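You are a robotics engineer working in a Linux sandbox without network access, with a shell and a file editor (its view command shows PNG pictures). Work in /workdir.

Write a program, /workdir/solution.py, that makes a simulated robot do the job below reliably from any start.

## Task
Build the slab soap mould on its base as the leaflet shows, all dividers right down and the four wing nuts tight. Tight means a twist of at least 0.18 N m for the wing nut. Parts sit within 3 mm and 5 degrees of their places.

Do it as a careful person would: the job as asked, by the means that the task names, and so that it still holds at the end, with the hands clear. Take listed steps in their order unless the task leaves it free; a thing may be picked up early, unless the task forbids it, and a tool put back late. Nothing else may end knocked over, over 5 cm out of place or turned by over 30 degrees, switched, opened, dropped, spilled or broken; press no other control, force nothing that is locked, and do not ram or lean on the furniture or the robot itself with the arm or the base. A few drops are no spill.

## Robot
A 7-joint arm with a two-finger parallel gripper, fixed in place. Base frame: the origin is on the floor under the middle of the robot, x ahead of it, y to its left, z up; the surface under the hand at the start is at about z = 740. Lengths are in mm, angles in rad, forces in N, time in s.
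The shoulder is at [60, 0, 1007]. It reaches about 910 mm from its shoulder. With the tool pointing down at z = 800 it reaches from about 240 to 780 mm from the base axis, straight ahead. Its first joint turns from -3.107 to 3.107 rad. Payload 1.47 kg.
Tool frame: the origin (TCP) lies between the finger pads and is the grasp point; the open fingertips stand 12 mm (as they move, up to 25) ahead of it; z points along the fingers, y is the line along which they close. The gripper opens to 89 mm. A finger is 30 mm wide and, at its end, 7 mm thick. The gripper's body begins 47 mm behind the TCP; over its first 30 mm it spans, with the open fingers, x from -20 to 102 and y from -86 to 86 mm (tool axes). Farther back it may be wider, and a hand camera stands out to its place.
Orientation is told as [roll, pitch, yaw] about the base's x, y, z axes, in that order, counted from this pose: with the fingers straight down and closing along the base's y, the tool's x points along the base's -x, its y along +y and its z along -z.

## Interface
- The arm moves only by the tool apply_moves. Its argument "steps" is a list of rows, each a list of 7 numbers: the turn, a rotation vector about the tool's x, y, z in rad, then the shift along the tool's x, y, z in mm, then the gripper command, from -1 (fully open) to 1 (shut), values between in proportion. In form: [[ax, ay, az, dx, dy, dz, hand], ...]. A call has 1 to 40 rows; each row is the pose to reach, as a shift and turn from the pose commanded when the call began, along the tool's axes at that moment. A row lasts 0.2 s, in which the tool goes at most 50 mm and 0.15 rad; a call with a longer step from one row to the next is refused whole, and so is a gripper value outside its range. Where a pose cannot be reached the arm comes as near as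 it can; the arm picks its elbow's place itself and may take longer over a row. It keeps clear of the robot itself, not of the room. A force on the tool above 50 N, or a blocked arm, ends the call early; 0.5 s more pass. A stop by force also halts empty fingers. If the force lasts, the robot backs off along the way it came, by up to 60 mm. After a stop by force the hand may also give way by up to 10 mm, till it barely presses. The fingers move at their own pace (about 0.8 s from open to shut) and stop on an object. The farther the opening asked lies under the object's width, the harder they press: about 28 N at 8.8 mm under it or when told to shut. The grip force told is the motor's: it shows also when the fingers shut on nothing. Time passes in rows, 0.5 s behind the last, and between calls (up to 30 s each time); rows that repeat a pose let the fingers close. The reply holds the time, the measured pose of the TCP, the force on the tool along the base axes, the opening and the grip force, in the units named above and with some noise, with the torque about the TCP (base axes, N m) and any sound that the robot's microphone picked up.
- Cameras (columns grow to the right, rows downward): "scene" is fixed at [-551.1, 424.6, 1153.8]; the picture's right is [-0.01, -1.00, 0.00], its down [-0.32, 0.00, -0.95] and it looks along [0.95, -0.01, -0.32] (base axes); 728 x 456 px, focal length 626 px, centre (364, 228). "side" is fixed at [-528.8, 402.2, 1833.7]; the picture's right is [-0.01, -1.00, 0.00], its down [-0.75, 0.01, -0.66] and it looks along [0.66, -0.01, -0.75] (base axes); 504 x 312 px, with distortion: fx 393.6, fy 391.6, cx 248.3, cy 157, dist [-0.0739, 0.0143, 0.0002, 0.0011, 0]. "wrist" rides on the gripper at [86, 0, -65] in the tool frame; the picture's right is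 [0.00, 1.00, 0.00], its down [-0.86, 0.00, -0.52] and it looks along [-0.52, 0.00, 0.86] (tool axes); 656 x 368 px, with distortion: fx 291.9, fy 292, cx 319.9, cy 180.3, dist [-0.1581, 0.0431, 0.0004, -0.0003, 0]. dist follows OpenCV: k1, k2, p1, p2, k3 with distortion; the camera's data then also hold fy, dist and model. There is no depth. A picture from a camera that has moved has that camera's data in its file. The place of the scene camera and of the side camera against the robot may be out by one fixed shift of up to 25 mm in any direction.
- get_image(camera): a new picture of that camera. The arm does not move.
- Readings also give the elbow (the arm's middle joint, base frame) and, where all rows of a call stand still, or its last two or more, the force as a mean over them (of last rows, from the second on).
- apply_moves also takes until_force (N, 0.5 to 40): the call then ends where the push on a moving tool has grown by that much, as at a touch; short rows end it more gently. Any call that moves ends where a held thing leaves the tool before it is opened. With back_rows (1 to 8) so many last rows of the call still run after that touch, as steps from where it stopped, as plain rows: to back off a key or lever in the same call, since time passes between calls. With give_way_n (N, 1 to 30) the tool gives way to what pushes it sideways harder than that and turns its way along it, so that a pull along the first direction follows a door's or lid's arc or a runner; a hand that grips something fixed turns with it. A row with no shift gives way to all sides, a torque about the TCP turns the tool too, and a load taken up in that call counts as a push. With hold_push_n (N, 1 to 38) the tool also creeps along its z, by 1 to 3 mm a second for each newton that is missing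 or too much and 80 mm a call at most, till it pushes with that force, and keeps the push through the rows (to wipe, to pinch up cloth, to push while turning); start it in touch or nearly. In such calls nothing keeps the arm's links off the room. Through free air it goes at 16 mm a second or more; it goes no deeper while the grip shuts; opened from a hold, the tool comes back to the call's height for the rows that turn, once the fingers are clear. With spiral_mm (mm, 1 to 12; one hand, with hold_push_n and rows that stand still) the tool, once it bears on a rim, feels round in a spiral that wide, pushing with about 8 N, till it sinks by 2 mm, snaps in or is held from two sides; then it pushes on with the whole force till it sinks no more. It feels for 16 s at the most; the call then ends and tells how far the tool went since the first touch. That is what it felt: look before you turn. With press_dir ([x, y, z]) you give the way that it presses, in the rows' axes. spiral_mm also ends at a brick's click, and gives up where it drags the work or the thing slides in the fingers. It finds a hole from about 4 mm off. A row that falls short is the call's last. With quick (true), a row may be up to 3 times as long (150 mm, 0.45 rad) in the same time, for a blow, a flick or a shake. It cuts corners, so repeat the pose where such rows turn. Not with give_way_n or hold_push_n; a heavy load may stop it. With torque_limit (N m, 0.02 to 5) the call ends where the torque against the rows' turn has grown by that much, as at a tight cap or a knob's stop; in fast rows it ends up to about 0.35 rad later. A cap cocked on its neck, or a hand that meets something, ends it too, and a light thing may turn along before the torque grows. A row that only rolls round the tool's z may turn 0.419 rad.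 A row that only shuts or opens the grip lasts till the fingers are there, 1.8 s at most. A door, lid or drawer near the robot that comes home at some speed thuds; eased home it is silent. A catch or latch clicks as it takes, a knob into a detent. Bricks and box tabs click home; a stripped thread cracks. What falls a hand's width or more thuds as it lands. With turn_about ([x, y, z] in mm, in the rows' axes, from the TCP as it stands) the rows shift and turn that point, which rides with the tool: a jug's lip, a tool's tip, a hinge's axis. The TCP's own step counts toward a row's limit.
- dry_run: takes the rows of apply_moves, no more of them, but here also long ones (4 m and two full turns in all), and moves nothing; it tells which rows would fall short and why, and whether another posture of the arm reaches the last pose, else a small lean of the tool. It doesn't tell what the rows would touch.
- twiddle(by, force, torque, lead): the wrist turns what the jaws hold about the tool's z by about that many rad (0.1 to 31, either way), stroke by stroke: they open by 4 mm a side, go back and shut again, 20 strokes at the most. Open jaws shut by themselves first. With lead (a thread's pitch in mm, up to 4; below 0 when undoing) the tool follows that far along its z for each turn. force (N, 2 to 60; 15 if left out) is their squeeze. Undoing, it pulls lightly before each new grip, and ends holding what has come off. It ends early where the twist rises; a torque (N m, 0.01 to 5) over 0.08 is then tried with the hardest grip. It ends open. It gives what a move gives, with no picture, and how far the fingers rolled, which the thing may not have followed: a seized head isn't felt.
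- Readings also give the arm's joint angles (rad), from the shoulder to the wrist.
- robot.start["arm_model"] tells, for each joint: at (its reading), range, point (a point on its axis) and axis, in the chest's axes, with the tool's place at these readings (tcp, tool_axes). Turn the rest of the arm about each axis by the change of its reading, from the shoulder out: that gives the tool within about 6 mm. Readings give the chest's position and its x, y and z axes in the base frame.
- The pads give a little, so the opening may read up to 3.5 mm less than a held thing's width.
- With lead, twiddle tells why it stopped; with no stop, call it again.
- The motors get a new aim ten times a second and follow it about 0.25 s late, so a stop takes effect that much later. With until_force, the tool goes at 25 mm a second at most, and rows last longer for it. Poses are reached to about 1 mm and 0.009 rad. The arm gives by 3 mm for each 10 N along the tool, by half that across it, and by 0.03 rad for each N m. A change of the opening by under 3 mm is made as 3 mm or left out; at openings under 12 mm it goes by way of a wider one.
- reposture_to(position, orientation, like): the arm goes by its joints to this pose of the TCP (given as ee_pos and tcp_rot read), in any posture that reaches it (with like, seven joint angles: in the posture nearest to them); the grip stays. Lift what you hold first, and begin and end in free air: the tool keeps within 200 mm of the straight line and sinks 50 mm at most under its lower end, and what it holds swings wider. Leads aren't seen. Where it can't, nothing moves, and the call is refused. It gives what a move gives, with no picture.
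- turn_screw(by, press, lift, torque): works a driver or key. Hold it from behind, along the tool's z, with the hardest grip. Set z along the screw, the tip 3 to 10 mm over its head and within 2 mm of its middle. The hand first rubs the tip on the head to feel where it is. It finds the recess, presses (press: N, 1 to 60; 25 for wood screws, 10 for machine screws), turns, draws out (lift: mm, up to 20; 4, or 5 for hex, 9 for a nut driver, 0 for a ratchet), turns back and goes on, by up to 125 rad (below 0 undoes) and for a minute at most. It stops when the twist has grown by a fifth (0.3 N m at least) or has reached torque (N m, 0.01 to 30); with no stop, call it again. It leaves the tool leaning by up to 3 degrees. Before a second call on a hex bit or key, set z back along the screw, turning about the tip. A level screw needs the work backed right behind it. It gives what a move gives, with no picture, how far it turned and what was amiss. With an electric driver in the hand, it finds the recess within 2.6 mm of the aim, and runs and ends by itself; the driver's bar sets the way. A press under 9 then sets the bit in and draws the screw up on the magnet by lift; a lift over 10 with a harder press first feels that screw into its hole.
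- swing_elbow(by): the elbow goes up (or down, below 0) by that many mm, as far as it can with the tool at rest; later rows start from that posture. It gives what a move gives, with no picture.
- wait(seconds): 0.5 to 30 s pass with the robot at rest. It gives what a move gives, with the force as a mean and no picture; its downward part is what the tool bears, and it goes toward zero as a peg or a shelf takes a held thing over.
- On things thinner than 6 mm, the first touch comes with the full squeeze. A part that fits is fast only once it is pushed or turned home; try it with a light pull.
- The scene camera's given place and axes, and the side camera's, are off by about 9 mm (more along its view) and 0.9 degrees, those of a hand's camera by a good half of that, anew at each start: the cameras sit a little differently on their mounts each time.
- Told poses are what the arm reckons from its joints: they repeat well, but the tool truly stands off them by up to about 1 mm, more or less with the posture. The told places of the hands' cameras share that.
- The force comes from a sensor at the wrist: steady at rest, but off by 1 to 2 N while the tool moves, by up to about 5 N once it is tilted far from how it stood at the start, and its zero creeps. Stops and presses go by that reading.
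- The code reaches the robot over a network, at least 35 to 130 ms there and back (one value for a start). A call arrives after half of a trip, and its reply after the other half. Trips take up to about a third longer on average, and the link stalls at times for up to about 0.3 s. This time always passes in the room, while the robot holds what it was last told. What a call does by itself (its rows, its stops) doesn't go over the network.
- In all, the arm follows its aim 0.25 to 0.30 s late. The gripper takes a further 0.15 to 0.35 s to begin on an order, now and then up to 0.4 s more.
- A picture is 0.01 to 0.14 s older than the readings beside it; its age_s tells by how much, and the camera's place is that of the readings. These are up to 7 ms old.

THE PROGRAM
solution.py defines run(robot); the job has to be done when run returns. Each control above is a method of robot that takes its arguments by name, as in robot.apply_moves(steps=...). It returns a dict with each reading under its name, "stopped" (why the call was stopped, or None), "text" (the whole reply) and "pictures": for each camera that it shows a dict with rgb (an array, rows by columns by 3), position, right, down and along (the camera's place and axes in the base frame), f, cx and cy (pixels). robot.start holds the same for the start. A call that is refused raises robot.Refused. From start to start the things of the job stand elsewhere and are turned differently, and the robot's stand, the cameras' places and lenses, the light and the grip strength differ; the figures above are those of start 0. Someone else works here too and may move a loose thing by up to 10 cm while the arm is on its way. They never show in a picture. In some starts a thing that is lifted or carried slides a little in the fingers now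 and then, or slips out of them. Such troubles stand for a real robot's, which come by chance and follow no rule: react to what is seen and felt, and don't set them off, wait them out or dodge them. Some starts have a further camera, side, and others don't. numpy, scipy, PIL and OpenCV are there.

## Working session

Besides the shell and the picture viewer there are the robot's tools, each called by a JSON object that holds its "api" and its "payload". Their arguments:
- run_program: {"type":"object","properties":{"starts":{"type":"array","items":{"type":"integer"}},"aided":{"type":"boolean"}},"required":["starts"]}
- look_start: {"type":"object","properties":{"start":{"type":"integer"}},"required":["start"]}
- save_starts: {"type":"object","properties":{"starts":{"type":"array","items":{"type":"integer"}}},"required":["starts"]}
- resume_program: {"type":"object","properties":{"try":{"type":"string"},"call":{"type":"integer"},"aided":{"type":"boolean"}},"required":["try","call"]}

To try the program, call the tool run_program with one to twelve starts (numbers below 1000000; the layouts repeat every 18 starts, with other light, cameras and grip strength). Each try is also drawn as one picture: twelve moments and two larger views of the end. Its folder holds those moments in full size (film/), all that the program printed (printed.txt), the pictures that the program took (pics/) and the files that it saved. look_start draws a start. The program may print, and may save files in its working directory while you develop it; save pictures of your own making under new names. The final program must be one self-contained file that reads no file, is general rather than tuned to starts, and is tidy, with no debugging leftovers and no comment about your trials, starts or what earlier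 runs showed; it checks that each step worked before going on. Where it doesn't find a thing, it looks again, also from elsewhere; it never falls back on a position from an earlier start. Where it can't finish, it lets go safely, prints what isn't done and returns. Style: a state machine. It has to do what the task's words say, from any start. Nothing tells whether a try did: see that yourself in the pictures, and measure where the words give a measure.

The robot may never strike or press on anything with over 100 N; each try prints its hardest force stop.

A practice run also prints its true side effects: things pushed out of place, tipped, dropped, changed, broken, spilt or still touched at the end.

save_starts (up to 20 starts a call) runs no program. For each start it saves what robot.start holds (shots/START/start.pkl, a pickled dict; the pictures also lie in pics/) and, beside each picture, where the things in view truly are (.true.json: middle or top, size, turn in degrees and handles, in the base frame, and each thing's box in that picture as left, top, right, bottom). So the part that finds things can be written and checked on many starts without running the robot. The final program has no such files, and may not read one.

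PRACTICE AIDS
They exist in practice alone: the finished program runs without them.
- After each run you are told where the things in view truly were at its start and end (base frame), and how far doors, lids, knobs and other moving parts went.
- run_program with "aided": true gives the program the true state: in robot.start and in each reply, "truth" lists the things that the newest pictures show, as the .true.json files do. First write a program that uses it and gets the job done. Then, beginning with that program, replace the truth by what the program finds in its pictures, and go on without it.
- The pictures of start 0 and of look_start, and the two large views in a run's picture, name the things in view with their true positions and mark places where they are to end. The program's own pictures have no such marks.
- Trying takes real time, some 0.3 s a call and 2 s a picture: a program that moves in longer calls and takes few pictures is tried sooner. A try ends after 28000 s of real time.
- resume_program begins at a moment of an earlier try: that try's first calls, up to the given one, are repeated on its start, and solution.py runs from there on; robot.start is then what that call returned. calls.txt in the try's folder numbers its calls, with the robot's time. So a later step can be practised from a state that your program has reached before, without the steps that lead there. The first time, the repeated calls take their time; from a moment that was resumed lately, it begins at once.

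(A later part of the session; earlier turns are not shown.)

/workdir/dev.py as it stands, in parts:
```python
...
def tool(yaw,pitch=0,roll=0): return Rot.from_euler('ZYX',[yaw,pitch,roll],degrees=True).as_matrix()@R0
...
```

View /workdir/runs/041_start18/film.png

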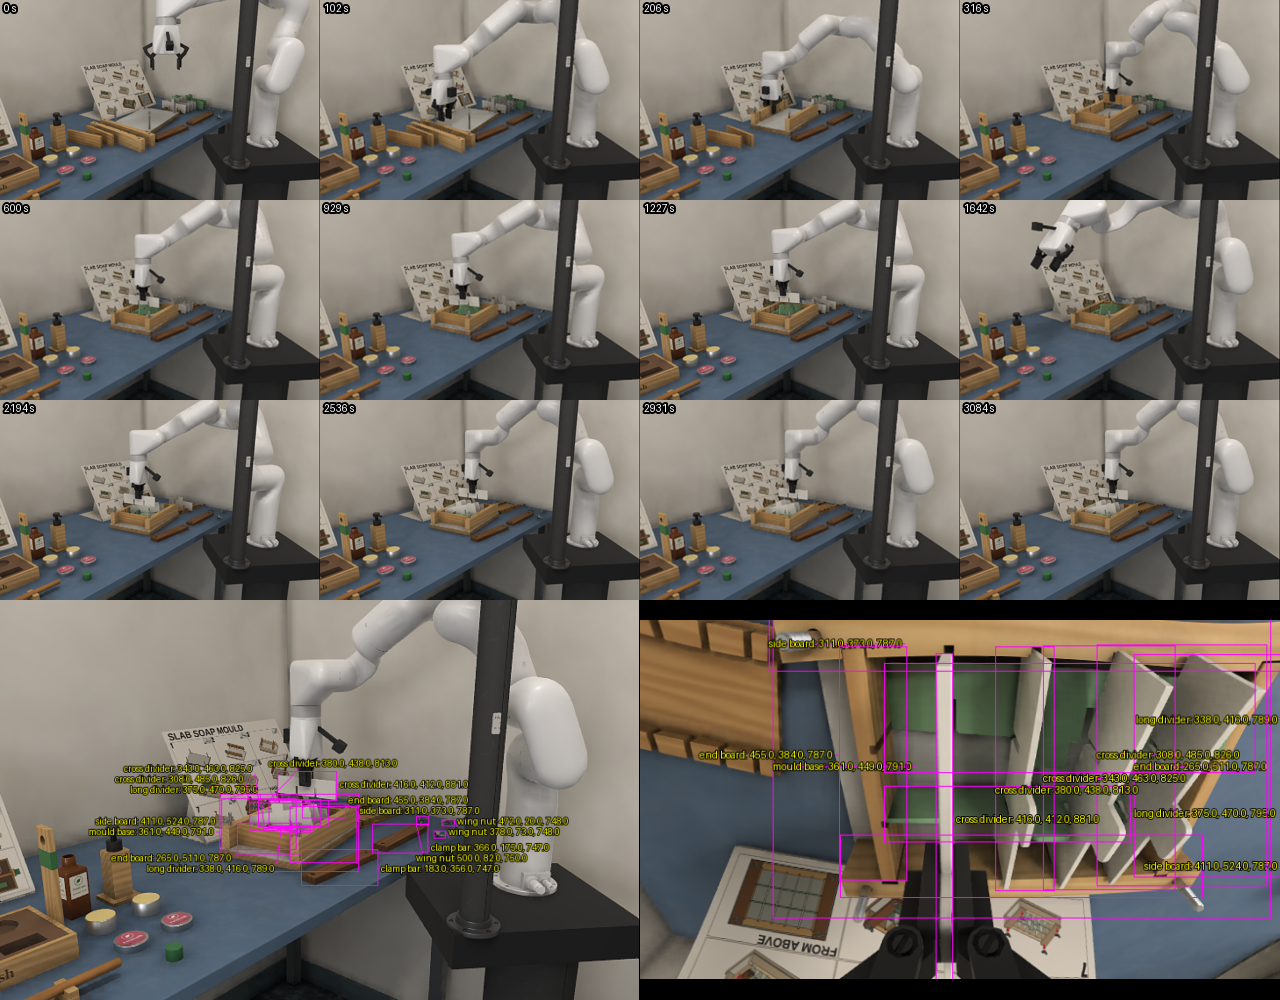

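```bash
cd /workdir && awk '/^== 1[6-9][0-9] (choose|approach)/{p=1} /^== 2[6-9][0-9] approach cross/{exit} p' runs/041_start18/log.txt | grep -v "^#.*repost" | sed -e 's/joints allow a turn about the tool.s z of: \[[^]]*\]//' -e 's/ q=\[[^]]*\]//' -e 's/the force on the tool changed by as much as was asked.*/TOUCH/'| cut -c1-220 | tail -n +22 | head -70
```

```text
#189 apply_ n=12 {'until_force': 1.8} t=297 (1.3) p=[469.6, 407.5, 847.8] r=[0.0, 0.0, 0.995] F=[-0.5, -0.1, -1.2] M=[0.0, -0.08, 0.01] w=12.1 23.9  stopped in row 10: TOUCH
#190 apply_ n=1  t=298 (0.4) p=[469.7, 407.9, 848.6] r=[0.0, 0.004, 0.993] F=[-1.1, -1.3, -1.3] M=[0.0, -0.05, 0.0] w=12.1 24.2 
#191 apply_ n=6 {'until_force': 1.8} t=299 (0.6) p=[470.0, 408.8, 849.6] r=[0.0, 0.0, 0.995] F=[-1.3, -1.0, -0.2] M=[0.09, -0.1, 0.01] w=12.1 23.8  stopped in row 2: TOUCH
#192 apply_ n=1  t=300 (0.4) p=[469.1, 407.9, 851.1] r=[0.0, 0.0, 0.995] F=[-0.2, -0.3, -1.2] M=[0.05, -0.03, -0.01] w=12.1 23.9 
#193 apply_ n=7 {'until_force': 1.8} t=301 (0.7) p=[468.9, 407.9, 848.1] r=[0.0, 0.002, 0.995] F=[-0.7, -0.2, -1.0] M=[0.05, -0.12, 0.0] w=12.1 24.0  stopped in row 4: TOUCH
#194 apply_ n=4  t=302 (0.6) p=[469.1, 408.6, 868.8] r=[0.0, -0.002, 0.985] F=[-0.4, -0.3, -0.8] M=[0.04, -0.08, 0.0] w=12.1 24.0 
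#195 apply_ n=2 {'until_force': 3} t=303 (0.4) p=[468.6, 408.8, 861.5] r=[0.0, 0.0, 0.985] F=[-0.4, -0.1, -0.9] M=[0.02, -0.08, 0.01] w=12.1 24.1 
#196 apply_ n=1 {'until_force': 3} t=304 (0.3) p=[468.5, 407.6, 858.7] r=[0.0, 0.0, 0.993] F=[-0.4, -0.2, -0.8] M=[0.02, -0.08, 0.0] w=12.1 23.6 
#197 apply_ n=12 {'until_force': 1.8} t=307 (1.2) p=[469.4, 407.5, 847.3] r=[0.0, 0.0, 0.993] F=[-0.2, -0.5, -0.3] M=[0.02, -0.11, -0.02] w=12.1 24.1  stopped in row 11: TOUCH
#198 apply_ n=5  t=308 (0.7) p=[470.6, 407.6, 868.1] r=[0.0, -0.002, 0.993] F=[-0.2, -0.1, -1.1] M=[0.01, -0.06, -0.01] w=12.1 23.9 
#199 apply_ n=3 {'until_force': 3} t=310 (0.5) p=[469.6, 407.9, 861.8] r=[0.0, 0.0, 0.993] F=[-0.6, 0.0, -0.9] M=[0.0, -0.09, 0.0] w=12.1 24.2 
#200 apply_ n=2 {'until_force': 3} t=311 (0.4) p=[470.8, 406.6, 857.9] r=[0.0, 0.002, 0.984] F=[-0.2, 0.0, -1.0] M=[0.0, -0.05, -0.01] w=12.1 23.9 
#201 apply_ n=12 {'until_force': 1.8} t=313 (1.4) p=[470.5, 407.1, 847.9] r=[0.002, 0.0, 0.984] F=[-1.0, -0.4, -0.4] M=[0.1, -0.08, 0.02] w=12.1 24.2  stopped in row 10: TOUCH
#202 apply_ n=1  t=314 (0.5) p=[470.6, 406.1, 850.0] r=[0.0, 0.0, 0.984] F=[-0.2, -0.3, -0.9] M=[0.04, -0.04, -0.01] w=12.1 24.2 
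#203 apply_ n=6 {'until_force': 1.8} t=316 (1.1) p=[470.1, 406.4, 842.3] r=[0.001, 0.0, 0.986] F=[-0.9, -0.1, -1.1] M=[0.07, -0.1, 0.02] w=12.1 24.0 
== 203 insert end board t=316 real=384
#204 apply_ n=18 {'until_force': 7} t=320 (3.0) p=[470.3, 406.6, 799.2] r=[0.002, 0.002, 0.984] F=[-0.1, -0.2, -0.2] M=[0.07, -0.09, -0.01] w=12.1 24.0  stopped in row 18: TOUCH
#205 apply_ n=2  t=321 (0.7) p=[470.4, 406.6, 799.2] r=[0.002, 0.002, 0.984] F=[-0.5, -0.4, -0.4] M=[0.05, -0.08, 0.0] w=23.0 0.0 
#206 apply_ n=5  t=323 (0.5) p=[470.3, 406.2, 864.3] r=[0.0, 0.0, 0.986] F=[-0.1, -0.2, -0.2] M=[0.02, -0.03, 0.01] w=23.0 0.1 
   fit basex5 0.78 [0.78 -0.26 0.00 | 0 0 -1]
   fit basex5 0.93 [-0.01 -0.00 0.00 | 0 0 0]
== 208 choose end board t=324 real=390
== 208 approach long divider t=324 real=391
#209 apply_ n=2  t=326 (0.5) p=[470.4, 406.0, 864.0] r=[0.002, 0.002, 0.984] F=[-0.3, -0.2, -0.4] M=[0.02, -0.05, 0.01] w=15.2 0.1 
   fit long dividerx1 0.98 [-0.55 -0.26 -0.00 | -0 -0 -1]
== 215 grasp long divider t=332 real=395
#216 apply_ n=2  t=333 (0.4) p=[629.6, 169.6, 834.9] r=[0.002, 0.004, 0.738] F=[-0.2, -0.3, 0.1] M=[0.05, -0.05, 0.0] w=15.2 0.0 
#217 apply_ n=8 {'until_force': 5} t=335 (0.6) p=[629.5, 170.5, 796.5] r=[0.002, 0.004, 0.738] F=[-0.3, -0.1, -0.5] M=[0.01, -0.04, 0.01] w=15.2 0.0 
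#220 apply_ n=2  t=338 (0.6) p=[629.6, 170.4, 796.9] r=[0.002, 0.004, 0.738] F=[-0.3, -0.2, -0.5] M=[0.03, -0.06, 0.01] w=3.9 21.8 
#221 apply_ n=6  t=340 (1.0) p=[629.6, 170.1, 861.7] r=[0.002, 0.004, 0.738] F=[-0.3, -0.1, -0.5] M=[0.01, -0.06, 0.0] w=3.9 21.5 
== 221 carry long divider t=340 real=398
== 224 align long divider t=348 real=406
   fit long dividerx1 0.48 [1.51 0.17 0.02 | -1 0 1]
   fit long dividerx1 0.91 [2.30 0.29 -12.91 | -1 -136 1]
   fit long dividerx1 0.91 [0.35 0.02 -0.52 | -0 -2 1]
   fit basex5 0.57 [0.46 -1.71 0.00 | 0 -0 1]
   fit basex5 0.96 [-0.00 0.00 0.00 | 0 -0 -0]
   HELD long divider true-model [  0.7   0.2 -21.2] tilt 0 0.4 SLID
== 226 enter long divider t=349 real=408
#227 apply_ n=2  t=351 (0.6) p=[350.5, 423.0, 898.7] r=[0.007, 0.143, -0.581] F=[-0.2, -0.3, -0.4] M=[0.03, -0.04, -0.01] w=3.9 21.4 
#228 apply_ n=4 {'until_force': 3} t=352 (0.7) p=[350.5, 422.0, 888.5] r=[0.005, 0.143, -0.583] F=[-0.3, -0.4, -0.5] M=[0.05, -0.05, -0.01] w=3.9 21.6 
#229 apply_ n=2 {'until_force': 3} t=353 (0.4) p=[350.5, 423.0, 884.5] r=[-0.002, 0.138, -0.584] F=[-0.2, -0.3, -0.6] M=[0.03, -0.03, 0.0] w=3.9 21.5 
#230 apply_ n=11 {'until_force': 1.8} t=355 (1.7) p=[349.6, 422.5, 876.3] r=[-0.002, 0.141, -0.583] F=[-1.5, 0.7, -0.2] M=[0.1, 0.05, 0.0] w=3.9 21.4  stopped in row 7: TOUCH
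#231 apply_ n=1  t=356 (0.9) p=[350.3, 423.0, 878.5] r=[-0.002, 0.14, -0.585] F=[-0.8, 0.3, -0.6] M=[0.09, 0.03, 0.01] w=3.9 21.9 
#232 apply_ n=7 {'until_force': 1.8} t=358 (1.3) p=[350.0, 423.3, 875.6] r=[-0.002, 0.14, -0.585] F=[-0.5, -0.3, -0.4] M=[0.06, -0.01, -0.02] w=3.9 21.4  stopped in row 4: TOUCH
#233 apply_ n=4  t=359 (0.9) p=[350.8, 422.9, 894.2] r=[-0.002, 0.138, -0.585] F=[0.0, -0.4, -0.7] M=[0.05, -0.01, -0.02] w=3.9 21.6 
#234 apply_ n=3 {'until_force': 3} t=360 (0.5) p=[351.5, 423.5, 887.4] r=[-0.002, 0.138, -0.585] F=[-0.3, -0.5, -0.7] M=[0.07, -0.04, -0.01] w=3.9 21.3 
#235 apply_ n=1 {'until_force': 3} t=361 (0.3) p=[350.1, 422.4, 884.9] r=[0.005, 0.143, -0.583] F=[0.1, -0.4, -0.5] M=[0.04, 0.01, 0.0] w=3.9 21.2 
#236 apply_ n=12 {'until_force': 1.8} t=364 (1.4) p=[351.0, 423.0, 867.5] r=[0.005, 0.143, -0.583] F=[0.1, -0.8, 0.0] M=[0.04, -0.01, 0.02] w=3.9 21.8 
== 236 insert long divider t=364 real=417
#237 apply_ n=18 {'until_force': 7} t=366 (1.1) p=[351.9, 422.6, 862.6] r=[0.005, 0.154, -0.581] F=[0.4, -1.1, 0.3] M=[0.08, 0.06, 0.02] w=3.9 21.4  stopped in row 5: TOUCH
#238 apply_ n=16 {'until_force': 12} t=367 (1.1) p=[351.7, 422.8, 861.1] r=[0.005, 0.148, -0.581] F=[0.1, -1.0, 0.1] M=[0.17, 0.07, 0.0] w=3.9 21.8  stopped in row 5: TOUCH
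#239 apply_ n=9  t=370 (1.1) p=[351.1, 422.5, 912.3] r=[0.005, 0.143, -0.583] F=[-0.4, -0.6, -0.9] M=[0.07, -0.06, -0.02] w=3.9 21.9 
== 239 align long divider t=370 real=420
   fit long dividerx1 0.89 [-0.07 -0.22 0.08 | 1 0 3]
   fit long dividerx1 0.87 [4.57 -0.19 -0.07 | 1 62 2]
   fit long dividerx1 0.87 [0.14 0.01 -0.25 | -0 1 0]
   fit basex5 0.60 [-1.09 0.28 0.00 | 0 -0 1]
   fit basex5 0.95 [0.00 0.00 0.00 | 0 -0 0]
   HELD long divider true-model [ 0.3 -0.4 -8.2] tilt 11 0.2 SLID
== 241 enter long divider t=371 real=422
#242 apply_ n=1  t=372 (0.6) p=[349.5, 422.6, 912.0] r=[0.006, 0.143, -0.581] F=[-0.1, -0.3, -0.6] M=[0.05, -0.02, -0.01] w=3.9 22.2 
#243 apply_ n=9 {'until_force': 3} t=374 (1.0) p=[350.0, 423.2, 887.5] r=[0.005, 0.143, -0.583] F=[-0.2, -0.4, -0.6] M=[0.05, -0.04, -0.01] w=3.9 21.7 
#244 apply_ n=1 {'until_force': 3} t=375 (0.3) p=[350.2, 423.4, 885.1] r=[-0.004, 0.139, -0.583] F=[0.2, -0.5, -0.5] M=[0.06, 0.03, 0.0] w=3.9 21.5 
#245 apply_ n=12 {'until_force': 1.8} t=378 (1.6) p=[349.6, 423.2, 869.2] r=[-0.005, 0.14, -0.592] F=[-0.4, -0.1, -0.7] M=[0.08, 0.05, -0.01] w=3.9 21.7  stopped in row 12: TOUCH
#246 apply_ n=1  t=379 (0.4) p=[349.9, 423.5, 871.3] r=[-0.004, 0.14, -0.592] F=[-0.1, -0.3, -0.7] M=[0.03, -0.02, 0.0] w=3.9 21.7 
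#247 apply_ n=2 {'until_force': 1.8} t=380 (0.5) p=[349.9, 423.3, 867.8] r=[-0.004, 0.14, -0.592] F=[0.0, -0.3, -0.7] M=[0.07, -0.03, 0.0] w=3.9 21.6 
== 247 insert long divider t=380 real=426
#248 apply_ n=18 {'until_force': 7} t=382 (1.2) p=[350.5, 423.3, 857.6] r=[-0.001, 0.146, -0.592] F=[-0.1, -0.9, 0.7] M=[0.04, 0.01, -0.01] w=3.9 22.0  stopped in row 7: TOUCH
#249 apply_ n=14 {'until_force': 12} t=384 (1.0) p=[349.9, 423.6, 857.5] r=[-0.003, 0.146, -0.592] F=[0.3, -0.4, 0.3] M=[0.09, 0.02, -0.02] w=3.9 22.0  stopped in row 4: TOUCH
```

```bash
cd /workdir && cat > lg.sh <<'E'
#!/bin/bash
# lg.sh RUN FROM TO
awk -v a=$2 -v b=$3 '/^(==|#)/{n=($1=="==")?$2:substr($1,2)} n+0>=a&&n+0<=b' runs/$1/log.txt | grep -v "^#.*repost" | sed -e 's/joints allow a turn about the tool.s z of: \[[^]]*\]//' -e 's/ q=\[[^]]*\]//' -e 's/the force on the tool changed by as much as was asked.*/TOUCH/' -e 's/ ([0-9.]*) p=/ p=/' -e 's/apply_ //' -e "s/'until_force'/uf/" | cut -c1-${4:-200}
E
chmod +x lg.sh; ./lg.sh 041_start18 249 312; ls runs/041_start18/pics | head -80 | tr '\n' ' '
```

```text
#249 n=14 {uf: 12} t=384 p=[349.9, 423.6, 857.5] r=[-0.003, 0.146, -0.592] F=[0.3, -0.4, 0.3] M=[0.09, 0.02, -0.02] w=3.9 22.0  stopped in row 4: TOUCH
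#250 n=2  t=385 p=[349.6, 423.0, 857.7] r=[0.0, 0.139, -0.592] F=[-0.2, -0.5, 0.0] M=[0.06, -0.05, -0.01] w=14.8 0.0 
#251 n=5  t=387 p=[349.7, 423.4, 922.4] r=[-0.002, 0.139, -0.592] F=[-0.2, -0.8, -0.2] M=[0.09, -0.02, 0.0] w=14.8 0.1 
   fit basex6 0.64 [0.21 0.08 0.00 | 0 -0 -1]
   fit basex6 0.90 [-0.00 0.00 0.00 | -0 -0 -0]
== 253 press long divider t=388 real=432
#254 n=2  t=390 p=[349.7, 423.6, 922.4] r=[-0.003, 0.139, -0.592] F=[-0.3, -0.5, -0.3] M=[0.07, -0.04, 0.0] w=0.0 19.1 
#256 n=5 {uf: 6} t=396 p=[345.2, 427.1, 878.2] r=[-0.002, 0.0, -2.157] F=[-0.2, 0.0, 0.3] M=[-0.01, -0.01, -0.01] w=0.0 19.2  stopped in row 5: TOUCH
#257 n=12 {uf: 6} t=397 p=[345.0, 427.3, 878.2] r=[-0.001, 0.007, -2.157] F=[-0.3, 0.1, -0.2] M=[-0.02, -0.05, -0.01] w=0.0 19.2  stopped in row 3: TOUCH
#258 n=12 {uf: 20} t=399 p=[347.6, 430.7, 878.0] r=[0.002, 0.019, -2.161] F=[-0.1, -0.3, 0.7] M=[0.03, -0.05, 0.0] w=0.0 19.8  stopped in row 7: TOUCH
#259 n=5  t=400 p=[346.5, 429.5, 942.4] r=[0.002, 0.019, -2.159] F=[-0.2, -0.1, -0.4] M=[0.01, -0.05, 0.0] w=0.0 19.4 
== 259 choose long divider t=400 real=437
== 259 approach long divider t=400 real=437
#260 n=2  t=402 p=[346.6, 429.3, 942.4] r=[0.002, 0.019, -2.159] F=[-0.3, -0.1, -0.4] M=[0.01, -0.06, 0.0] w=14.8 0.0 
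   fit long dividerx1 0.98 [-0.20 0.03 0.00 | 0 -0 -1]
== 263 grasp long divider t=407 real=439
#264 n=2  t=408 p=[608.2, 194.2, 834.7] r=[0.002, 0.0, 0.738] F=[-0.3, 0.0, -0.2] M=[0.01, -0.05, 0.02] w=14.8 0.1 
#265 n=8 {uf: 5} t=410 p=[608.4, 194.0, 796.6] r=[0.002, 0.0, 0.738] F=[0.0, -0.5, -0.2] M=[0.06, -0.01, 0.01] w=14.8 0.1 
#268 n=2  t=413 p=[608.3, 194.0, 796.5] r=[0.002, 0.0, 0.738] F=[-0.2, -0.3, -0.3] M=[0.04, -0.01, 0.0] w=3.9 21.6 
#269 n=6  t=414 p=[608.5, 194.1, 861.6] r=[0.002, 0.0, 0.738] F=[-0.3, 0.0, -0.8] M=[0.01, -0.06, 0.0] w=3.9 21.5 
== 269 carry long divider t=414 real=442
== 272 align long divider t=423 real=448
   fit long dividerx1 0.93 [0.08 -0.15 -0.11 | 1 -0 0]
   fit long dividerx1 0.98 [1.18 -0.05 2.36 | 0 -50 3]
   fit long dividerx1 0.98 [0.21 0.02 0.07 | -0 -4 0]
   fit basex6 0.47 [0.24 0.71 0.00 | -0 -0 -1]
   fit basex6 0.76 [-0.00 -0.00 0.00 | -0 -0 -0]
   HELD long divider true-model [ 1.  -0.8 -0.3] tilt 0 0.2 
== 274 enter long divider t=424 real=451
#275 n=1  t=426 p=[375.3, 473.1, 898.5] r=[0.002, -0.002, -0.585] F=[-0.5, -0.2, -0.5] M=[0.02, -0.08, 0.0] w=3.9 22.0 
#276 n=8 {uf: 3} t=428 p=[375.4, 472.7, 874.7] r=[0.002, -0.002, -0.585] F=[-0.5, 0.0, -0.6] M=[-0.01, -0.09, 0.0] w=3.9 22.4 
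#277 n=1 {uf: 3} t=429 p=[375.2, 472.0, 871.5] r=[-0.002, 0.007, -0.576] F=[-0.5, -0.3, -0.7] M=[0.04, -0.07, 0.01] w=3.9 22.7 
#278 n=12 {uf: 1.8} t=432 p=[374.9, 472.2, 854.8] r=[-0.001, 0.005, -0.576] F=[-0.6, 0.1, -0.3] M=[-0.02, -0.11, 0.01] w=3.9 21.7 
== 278 insert long divider t=432 real=455
#279 n=18 {uf: 7} t=436 p=[375.5, 473.1, 817.8] r=[-0.003, 0.007, -0.576] F=[-0.6, -0.1, 0.7] M=[-0.04, -0.05, -0.01] w=3.9 21.7  stopped in row 16: TOUCH
#280 n=6 {uf: 12} t=437 p=[375.5, 473.1, 817.6] r=[-0.005, 0.005, -0.576] F=[-0.2, -0.1, 1.2] M=[-0.06, 0.0, 0.0] w=3.9 22.0  stopped in row 5: TOUCH
#281 n=2  t=439 p=[374.3, 472.1, 817.1] r=[-0.007, 0.005, -0.576] F=[0.0, -0.3, 0.6] M=[-0.02, -0.02, 0.03] w=14.8 0.2 
#282 n=5  t=440 p=[375.1, 472.4, 881.5] r=[-0.005, 0.005, -0.576] F=[-0.7, 0.1, -0.5] M=[-0.02, -0.1, 0.0] w=14.8 0.2 
   fit basex7 0.59 [-0.09 -0.40 0.00 | -0 -0 2]
   fit basex7 0.79 [-0.00 -0.00 0.00 | -0 -0 -0]
== 284 press long divider t=441 real=463
#285 n=2  t=444 p=[375.0, 472.6, 882.0] r=[-0.005, 0.005, -0.576] F=[-0.6, 0.1, -0.2] M=[0.0, -0.09, 0.0] w=0.0 19.3 
#288 n=5 {uf: 6} t=453 p=[374.2, 472.3, 871.4] r=[0.003, 0.004, 0.991] F=[-0.3, -0.1, -0.2] M=[0.01, -0.06, 0.02] w=0.0 19.3 
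#289 n=10 {uf: 6} t=455 p=[374.9, 472.6, 851.6] r=[0.004, 0.003, 0.993] F=[-0.3, 0.2, 0.5] M=[-0.03, -0.04, 0.01] w=0.0 19.7  stopped in row 10: TOUCH
#290 n=5  t=457 p=[374.5, 472.1, 916.6] r=[0.002, 0.003, 0.993] F=[-0.6, -0.1, -0.4] M=[0.0, -0.08, 0.0] w=0.0 19.8 
== 290 choose long divider t=457 real=469
== 290 approach cross divider t=457 real=469
#291 n=2  t=458 p=[374.7, 472.0, 916.8] r=[0.002, 0.003, 0.993] F=[-0.5, 0.0, -0.3] M=[-0.01, -0.07, 0.0] w=14.8 0.1 
   fit cross dividerx1 1.00 [0.02 -0.00 0.00 | -0 -0 -1]
== 296 grasp cross divider t=463 real=471
#297 n=2  t=464 p=[587.1, 218.5, 834.4] r=[-0.002, -0.002, 0.734] F=[-0.3, 0.3, -0.3] M=[-0.06, -0.07, 0.0] w=14.8 0.0 
#298 n=8 {uf: 5} t=466 p=[587.4, 217.9, 796.3] r=[-0.002, -0.002, 0.734] F=[-0.4, 0.1, -0.1] M=[-0.01, -0.07, 0.01] w=14.8 0.0 
#301 n=2  t=469 p=[587.4, 217.7, 796.2] r=[-0.002, -0.002, 0.734] F=[-0.5, 0.1, -0.1] M=[-0.02, -0.09, 0.01] w=3.9 21.7 
#302 n=6  t=471 p=[587.1, 217.8, 861.5] r=[-0.002, -0.002, 0.734] F=[-0.4, 0.1, -0.8] M=[-0.01, -0.06, 0.0] w=3.9 21.7 
== 302 carry cross divider t=471 real=474
== 306 align cross divider t=482 real=481
   fit cross dividerx1 0.93 [-0.12 0.25 -0.12 | -1 -0 0]
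   fit cross dividerx1 0.98 [-1.27 0.24 -0.05 | -1 -38 0]
   fit cross dividerx1 0.98 [1.30 -0.00 0.16 | 0 -7 -0]
   fit basex7 0.49 [0.26 0.25 0.00 | 0 -0 -0]
   fit basex7 0.74 [-0.00 0.00 0.00 | 0 -0 -0]
   HELD cross divider true-model [-0.9 -0.6 -0.3] tilt 0 0.1 
== 308 enter cross divider t=483 real=483
#309 n=1  t=484 p=[342.2, 462.3, 898.3] r=[0.0, -0.002, 0.986] F=[-0.7, 0.2, -0.4] M=[-0.04, -0.13, 0.0] w=3.9 21.9 
#310 n=8 {uf: 3} t=487 p=[341.7, 461.5, 874.3] r=[0.0, 0.0, 0.986] F=[-0.5, 0.1, -0.4] M=[-0.01, -0.09, 0.0] w=3.9 21.6 
#311 n=1 {uf: 3} t=488 p=[342.8, 461.7, 872.3] r=[0.0, -0.002, 0.986] F=[-0.3, 0.1, -0.1] M=[-0.02, -0.07, 0.01] w=3.9 22.1 
#312 n=12 {uf: 1.8} t=490 p=[343.0, 461.8, 865.3] r=[0.0, 0.0, 0.986] F=[-0.3, 0.1, 0.4] M=[-0.06, -0.04, 0.0] w=3.9 21.7  stopped in row 7: TOUCH
000_scene.json 000_scene.png 000_side.json 000_side.png 000_wrist.json 000_wrist.png 001_scene.json 001_scene.png 004_wrist.json 004_wrist.png 009_wrist.json 009_wrist.png 014_wrist.json 014_wrist.png 019_wrist.json 019_wrist.png 025_wrist.json 025_wrist.png 028_wrist.json 028_wrist.png 034_wrist.json 034_wrist.png 039_wrist.json 039_wrist.png 044_wrist.json 044_wrist.png 047_wrist.json 047_wrist.png 051_wrist.json 051_wrist.png 054_wrist.json 054_wrist.png 058_wrist.json 058_wrist.png 061_wrist.json 061_wrist.png 068_wrist.json 068_wrist.png 072_wrist.json 072_wrist.png 080_wrist.json 080_wrist.png 1059_wrist.json 1059_wrist.png 107_wrist.json 107_wrist.png 113_wrist.json 113_wrist.png 1147_wrist.json 1147_wrist.png 1151_scene.json 1151_scene.png 1164_wrist.json 1164_wrist.png 1167_wrist.json 1167_wrist.png 1172_wrist.json 1172_wrist.png 1175_wrist.json 1175_wrist.png 1178_wrist.json 1178_wrist.png 117_wrist.json 117_wrist.png 1182_wrist.json 1182_wrist.png 1185_wrist.json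 1185_wrist.png 1188_wrist.json 1188_wrist.png 1191_wrist.json 1191_wrist.png 1195_wrist.json 1195_wrist.png 1198_wrist.json 1198_wrist.png 1202_wrist.json 1202_wrist.png 1205_wrist.json 1205_wrist.png 
```

```bash
cd /workdir && cat src/40_camera.py; cat dv.py
```

```text
# ---------------------------------------------------------------- pictures

class Lens:
    """What is learnt about a camera: how it truly sits, and its white balance."""

    def __init__(self):
        self.mount = np.eye(4)
        self.gain = np.ones(3, np.float32)


class View:
    """A picture with its camera; for the wrist camera also the hand that is in it."""

    def __init__(self, picture, lens, tool=None, opening=WIDEST):
        self.rgb, self.lens, self.tool = picture["rgb"], lens, tool
        axes = np.array([picture["right"], picture["down"], picture["along"]]).T
        self.told = nudge(np.r_[picture["position"], spin_of(axes)])
        self.focal = np.array([picture["f"], picture.get("fy", picture["f"])])
        self.centre = np.array([picture["cx"], picture["cy"]]) - 0.5
        self.dist = np.array(picture.get("dist", np.zeros(5)), float)
        self.size = np.array(self.rgb.shape[1::-1])
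        self.jitter = np.eye(4)
        self.hand = NOTHING if tool is None else finger_boxes(opening).at(tool).grown(2.5)

    @property
    def frame(self):
        return self.told @ self.lens.mount @ self.jitter

    @property
    def eye(self):
        return self.frame[:3, 3]

    @property
    def light(self):
        """The picture in linear light."""
        return (self.rgb.astype(np.float32) / 160) ** 2 * self.lens.gain

    @property
    def shades(self):
        return self.rgb.astype(np.float32) / 160 * np.sqrt(self.lens.gain)

    def tinted(self, tint):
        return self.light @ np.float32(tint)

    def likeness(self, material):
        """For each pixel, from 0 to 1, how near its hue is to that of the material."""
        logs = np.log(cv2.GaussianBlur(self.light, (0, 0), 0.6) + 0.002)
        misses = logs[..., ::2] - logs[..., 1:2] - material.hue
        return np.exp(-(misses ** 2).sum(-1) / 0.25 ** 2)

    def project(self, points):
        """Pixels of the points; far outside the picture for those beyond the lens's field."""
        local = place(inverse(self.frame), points)
        x, y = np.moveaxis(local[..., :2] / np.maximum(local[..., 2:], 1e-3), -1, 0)
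        r = x * x + y * y
        k1, k2, p1, p2, k3 = self.dist
        bend = 1 + r * (k1 + r * (k2 + r * k3))
        out = np.stack([x * bend + 2 * p1 * x * y + p2 * (r + 2 * x * x),
                        y * bend + 2 * p2 * x * y + p1 * (r + 2 * y * y)], -1)
        return np.where(r[..., None] < 3, out * self.focal + self.centre, -1e3)

    def rays(self, pixels):
        """The ways from the eye through the pixels."""
        camera = np.vstack([np.c_[np.diag(self.focal), self.centre], UP])
        flat = cv2.undistortPoints(np.reshape(pixels, (-1, 1, 2)), camera, self.dist)[:, 0]
        return np.c_[flat, np.ones(len(flat))] @ self.frame[:3, :3].T

    def shows(self, pixels, border=3):
        return ((pixels > border) & (pixels < self.size - 1 - border)).all(-1)

    def cover(self, boxes):
        """Mask of the pixels that the boxes cover."""
        mask = np.zeros(self.rgb.shape[:2], np.uint8)
        signs = np.array([s for s in itertools.product((-1, 0, 1), repeat=3) if any(s)])
        for frame, half, skin in zip(boxes.frames, boxes.halves, boxes.skins):
            pixels = self.project(place(frame, signs * (half + skin)))
            pixels = pixels[pixels[:, 0] != -1e3]
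            if len(pixels) > 2:
                cv2.fillConvexPoly(mask, cv2.convexHull(np.int32(np.round(pixels))), 1)
        return mask > 0

    def at(self, image, points, hidden=None):
        """Values of an image of this view at a grid of points; NaN where it shows none."""
        blind = self.cover(self.hand) if hidden is None else self.cover(self.hand) | hidden
        image = image.astype(np.float32)
        image[blind] = np.nan
        pixels = self.project(points).astype(np.float32)
        return cv2.remap(image, pixels, None, cv2.INTER_LINEAR,
                         borderMode=cv2.BORDER_CONSTANT, borderValue=(np.nan,) * 4)


class Edges:
    """The rims of a part in one view, and the picture's slopes across them.

    by_part and by_camera tell how the rims move in the picture with small changes of the
    pivot, a pose that carries the part, and of the camera's pose.
    """

    STEP = 0.25

    def __init__(self, part, view, others, reach, pivot):
        points, ways, inward = self._marks(part, view)
        pixels, along, across, pull = self._lay_out(view, points, ways, inward)
        clear = view.shows(pixels, reach + 2)
        clear &= ~Boxes.joined([others.grown(1.2), part.solid.grown(-0.3), view.hand]).hide(
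            view.eye, points)
        self.count = int(clear.sum())
        points, pixels, along, across, pull = (
            a[clear] for a in (points, pixels, along, across, pull))
        self.offsets = np.arange(-reach, reach + 0.01, self.STEP)
        self.slopes = np.zeros((0, len(self.offsets)))
        if self.count:
            offsets = np.arange(-reach - 2, reach + 2.01, self.STEP)
            lines = pixels[:, None] + offsets[:, None] * across[:, None]
            self.slopes = self._strengths(part, view, [lines + k * along[:, None]
                                                       for k in (-0.8, 0, 0.8)])
        local = pull @ pivot[:3, :3]
        self.by_part = np.c_[local, np.cross(place(inverse(pivot), points), local)]
        local = pull @ view.frame[:3, :3]
        self.by_camera = -np.c_[local, np.cross(place(inverse(view.frame), points), local)]

    def _marks(self, part, view):
        """Points on the rims, with the rims' ways and the ways into their faces.

        Where the wall under a rim shows and cannot be told from the top, its foot stands in.
        """
        kind, frame = part.kind, part.frame
        points, inward = place(frame, kind.points), kind.inward @ frame[:3, :3].T
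        ways = np.cross(inward, frame[:3, 2])
        wall = -(self._lay_out(view, points, ways, inward)[3] @ frame[:3, 2]) * kind.drops
        at_foot = (wall < -0.4) & ((wall > -6) | kind.sheer | part.is_held)
        return points - np.outer(kind.drops * at_foot, frame[:3, 2]), ways, inward

    @staticmethod
    def _lay_out(view, points, ways, inward):
        """The points' pixels, the rims' ways there, and the pixels across them for each mm."""
        pixels = view.project(points)
        moves = np.stack([view.project(points + 0.05 * axis) - pixels for axis in np.eye(3)], -1)
        along = unit(np.einsum("nij,nj->ni", moves, ways))
        across = np.c_[-along[:, 1], along[:, 0]]
        pull = np.einsum("ni,nij->nj", across, moves) / 0.05
        sign = np.sign((pull * inward).sum(1))[:, None]
        return pixels, along, across * sign, pull * sign

    def _slopes(self, image, lines):
        profile = np.mean([cv2.remap(image, np.float32(pixels), None, cv2.INTER_CUBIC)
                           for pixels in lines], 0)
        return ndimage.gaussian_filter1d(profile, 2.6, 1, order=1)[:, 8:-8] / self.STEP

    def _strengths(self, part, view, lines):
        return self._slopes(view.tinted(part.kind.material.tint), lines)

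    def support(self, changes):
        """How well the picture bears out each of some small changes of the part's pose."""
        index = np.round((changes @ self.by_part.T - self.offsets[0]) / self.STEP).astype(int)
        inside = (index >= 0) & (index < len(self.offsets))
        strength = np.tanh(self.slopes / 0.12)
        return (strength[np.arange(self.count), index * inside] * inside).sum(1)

    def found(self, near):
        """Offsets in pixels of the strongest edges near the rims, and which are real."""
        slopes, rows = self.slopes, np.arange(self.count)
        peaks = (slopes[:, 1:-1] >= slopes[:, :-2]) & (slopes[:, 1:-1] > slopes[:, 2:])
        worth = peaks * slopes[:, 1:-1] * np.exp(-0.5 * (self.offsets[1:-1] / near) ** 2)
        best = worth.argmax(1) + 1
        a, b, c = (slopes[rows, best + k] for k in (-1, 0, 1))
        fine = np.clip((a - c) / (2 * np.minimum(a - 2 * b + c, -1e-9)), -1, 1)
        return self.offsets[best] + fine * self.STEP, (b > 0.02) & (worth.max(1) > 0)


def robust_solve(design, wanted, spread, so_far, tolerance):
    """Least squares that lets outliers go, with a prior of the given spread on the total."""
    change = np.zeros(len(spread))
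    for k in range(8):
        scale = tolerance * max(1, 3 - k)
        weights = 1 / (1 + ((wanted - design @ change) / scale) ** 2) ** 2 / tolerance ** 2
        normal = design.T @ (design * weights[:, None]) + np.diag(spread ** -2.0)
        change = np.linalg.solve(normal, design.T @ (weights * wanted) - so_far / spread ** 2)
    return change


def on_table(shift, turn):
    """Spread of a pose for a part that rests on something level."""
    return np.array([shift, shift, 1e-3, 1e-6, 1e-6, turn])


def fit(parts, views, others, spread, marks=Edges):
    """Moves the parts, as one, onto their edges in the views, by up to about twice the spread.

    Returns the share of their rims that the pictures bear out.
    """
    first = parts[0]
    length = first.kind.size[0] / 2
    reaches = spread * [1, 1, 1, length, length, length]
    nearest = min(np.linalg.norm(view.eye - first.frame[:3, 3]) for view in views)
    scale = views[0].focal[0] / max(nearest - first.kind.size[2], 70)

    def all_edges(reach):
        return [marks(part, view, Boxes.joined([others, solids(parts, part)]), reach, first.frame)
                for part in parts for view in views]

    axes = [np.zeros(1)] * 6
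    for k in np.argsort(-reaches)[:3]:
        steps = min(math.ceil(2 * reaches[k] * scale), 10)
        axes[k] = np.linspace(-2, 2, 2 * steps + 1) * spread[k]
    changes = np.array(list(itertools.product(*axes)))
    edges = all_edges(min(math.ceil(3.5 * reaches.max() * scale) + 2, 40))
    support = sum(e.support(changes) for e in edges)
    total = changes[np.argmax(support - 0.5 * ((changes / spread) ** 2).sum(1))]
    carry_along(parts, first.frame @ nudge(total))
    for near in (3.0, 2.0, 1.2, 1.2):
        edges = all_edges(5)
        offsets, real = map(np.concatenate, zip(*(e.found(near) for e in edges)))
        design = np.concatenate([e.by_part for e in edges])[real]
        change = robust_solve(design, offsets[real], spread, total, near / 3)
        carry_along(parts, first.frame @ nudge(change))
        total = total + change
    return (abs(offsets[real] - design @ change) < 0.8).sum() / max(len(offsets), 25)


def calibrate(parts, views, nears):
    """Fits the parts and the way the wrist camera truly sits on the hand, all at once."""
    lens = views[0].lens
    spread = np.r_[[8, 8, 12, 0.015, 0.015, 0.015],
                   np.tile([20, 20, 0.4, 1e-6, 1e-6, 0.1], len(parts)),
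                   np.tile([0.2, 0.2, 0.2, 4e-4, 4e-4, 4e-4], len(views))]
    total = np.zeros(len(spread))
    for near in nears:
        rows, wanted = [], []
        for (i, part), (j, view) in itertools.product(enumerate(parts), enumerate(views)):
            edges = Edges(part, view, solids(parts, part), math.ceil(2 * near) + 1, part.frame)
            offsets, real = edges.found(near)
            block = np.zeros((edges.count, len(spread) // 6, 6))
            block[:, 0] = block[:, 1 + len(parts) + j] = edges.by_camera
            block[:, 1 + i] = edges.by_part
            rows.append(block.reshape(-1, len(spread))[real])
            wanted.append(offsets[real])
        design, wanted = np.concatenate(rows), np.concatenate(wanted)
        change = robust_solve(design, wanted, spread, total, near / 3)
        total += change
        steps = [nudge(six) for six in change.reshape(-1, 6)]
        lens.mount = lens.mount @ steps[0]
        for part, step in zip(parts, steps[1:]):
            part.frame = part.frame @ step
        for view, step in zip(views, steps[1 + len(parts):]):
            view.jitter = view.jitter @ step
    return float(np.median(abs(wanted - design @ change)))


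import sys,json,glob,os,re
exec(open('/workdir/lib.py').read()); exec(open('/workdir/devtools.py').read())
class R: n=0
def pic_of(run,call):
    """first wrist picture taken after the call"""
    calls=[int(l.split()[0]) for l in open(f'/workdir/runs/{run}/calls.txt') if 'get_image' in l]
    pics=sorted(f for f in glob.glob(f'/workdir/runs/{run}/pics/*.png') if not os.path.basename(f).startswith('000')); pics.sort(key=lambda f:int(os.path.basename(f).split('_')[0]))
    assert len(calls)==len(pics),(len(calls),len(pics))
    return next(p for c,p in zip(calls,pics) if c>call and 'wrist' in p)
def view_file(f,lens,opening=WIDEST):
    j=json.load(open(f[:-4]+'.json')); j['rgb']=cv2.imread(f)[...,::-1].copy(); v=View(j,lens); return View(j,lens,v.told@inverse(CAMERA_IN_TOOL),opening)
def at(run,call,state='*'):
    job,_=load_job(R(),sorted(glob.glob(f'/workdir/runs/{run}/job{call:04d}_{state}.pkl'))[0])
    v=view_file(pic_of(run,call),job.arm.lens,max(job.arm.width,0))
    t=job.arm.tool; rel_=inverse(t)@v.told
    if job.held: job.held.frame=job.arm.tool@inverse(job.transfer.hold)
    v.tool=t; v.hand=finger_boxes(max(job.arm.width,0)).at(t).grown(2.5)
    return job,v
def overlay(v,parts,k=2,box=None,gain=1):
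    im=cv2.resize(np.ascontiguousarray(v.rgb[...,::-1]),None,fx=k,fy=k,interpolation=cv2.INTER_CUBIC); im=np.uint8(np.clip(im*float(gain),0,255))
    for p in parts:
        P=place(p.frame,p.kind.points); ok=~Boxes.joined([solids(parts,p),v.hand]).hide(v.eye,P)
        for x,y in v.project(P)[ok]: cv2.circle(im,(int(((x+.5)*k-.5)*16),int(((y+.5)*k-.5)*16)),14,(0,0,255),-1,cv2.LINE_AA,4)
    if box: im=im[box[1]*k:box[3]*k,box[0]*k:box[2]*k]
    return im
def show(ims,cols=2):
    ims=list(ims)
    while len(ims)%cols: ims.append(ims[0]*0)
    cv2.imwrite('/workdir/v/m.jpg',np.vstack([np.hstack(ims[i:i+cols]) for i in range(0,len(ims),cols)]),[cv2.IMWRITE_JPEG_QUALITY,92])
def survey_views(run,a,b,lens):
    calls=[int(l.split()[0]) for l in open(f'/workdir/runs/{run}/calls.txt') if 'get_image' in l]
    pics=sorted((f for f in glob.glob(f'/workdir/runs/{run}/pics/*.png') if not os.path.basename(f).startswith('000')),key=lambda f:int(os.path.basename(f).split('_')[0]))
    return [view_file(p,lens) for c,p in zip(calls,pics) if a<c<=b and 'wrist' in p]
def wire_overlay(v,parts,k=2,others=NOTHING):
    im=cv2.resize(np.ascontiguousarray(v.rgb[...,::-1]),None,fx=k,fy=k,interpolation=cv2.INTER_CUBIC)
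    for p,c in zip(parts,[(0,0,255),(255,0,255),(0,255,255),(255,255,0),(0,140,255)]*9):
        w=WIRES[p.kind]; P=place(p.frame,w.points); ok=w.facing(p.frame,v.eye)&~Boxes.joined([others,solids(parts,p),v.hand]).hide(v.eye,P)
        for x,y in v.project(P)[ok]: cv2.circle(im,(int(((x+.5)*k-.5)*16),int(((y+.5)*k-.5)*16)),18,c,-1,cv2.LINE_AA,4)
    return im
def centre(p): return place(p.frame,[0,0,p.kind.size[2]/2])
def desc(p,T=()):
    c=centre(p); ts=[t for t in T if t['name']==p.kind.name]; tilt=np.degrees(np.arccos(min(p.frame[2,2],1)))
    out=f'{p.kind.name} {c.round()} yaw {np.degrees(heading(p.frame)):.0f} tilt {tilt:.0f}'
    if ts:
        t=min(ts,key=lambda t:np.linalg.norm(t['centre']-c)); e=np.linalg.norm(t['centre']-c); dt=min(abs(t['tilt']-tilt),abs(180-t['tilt']-tilt))
        out+=f' | err {e:.1f} dt {dt:.0f}'+(' OK' if e<4 and dt<5 else '')
    return out
```

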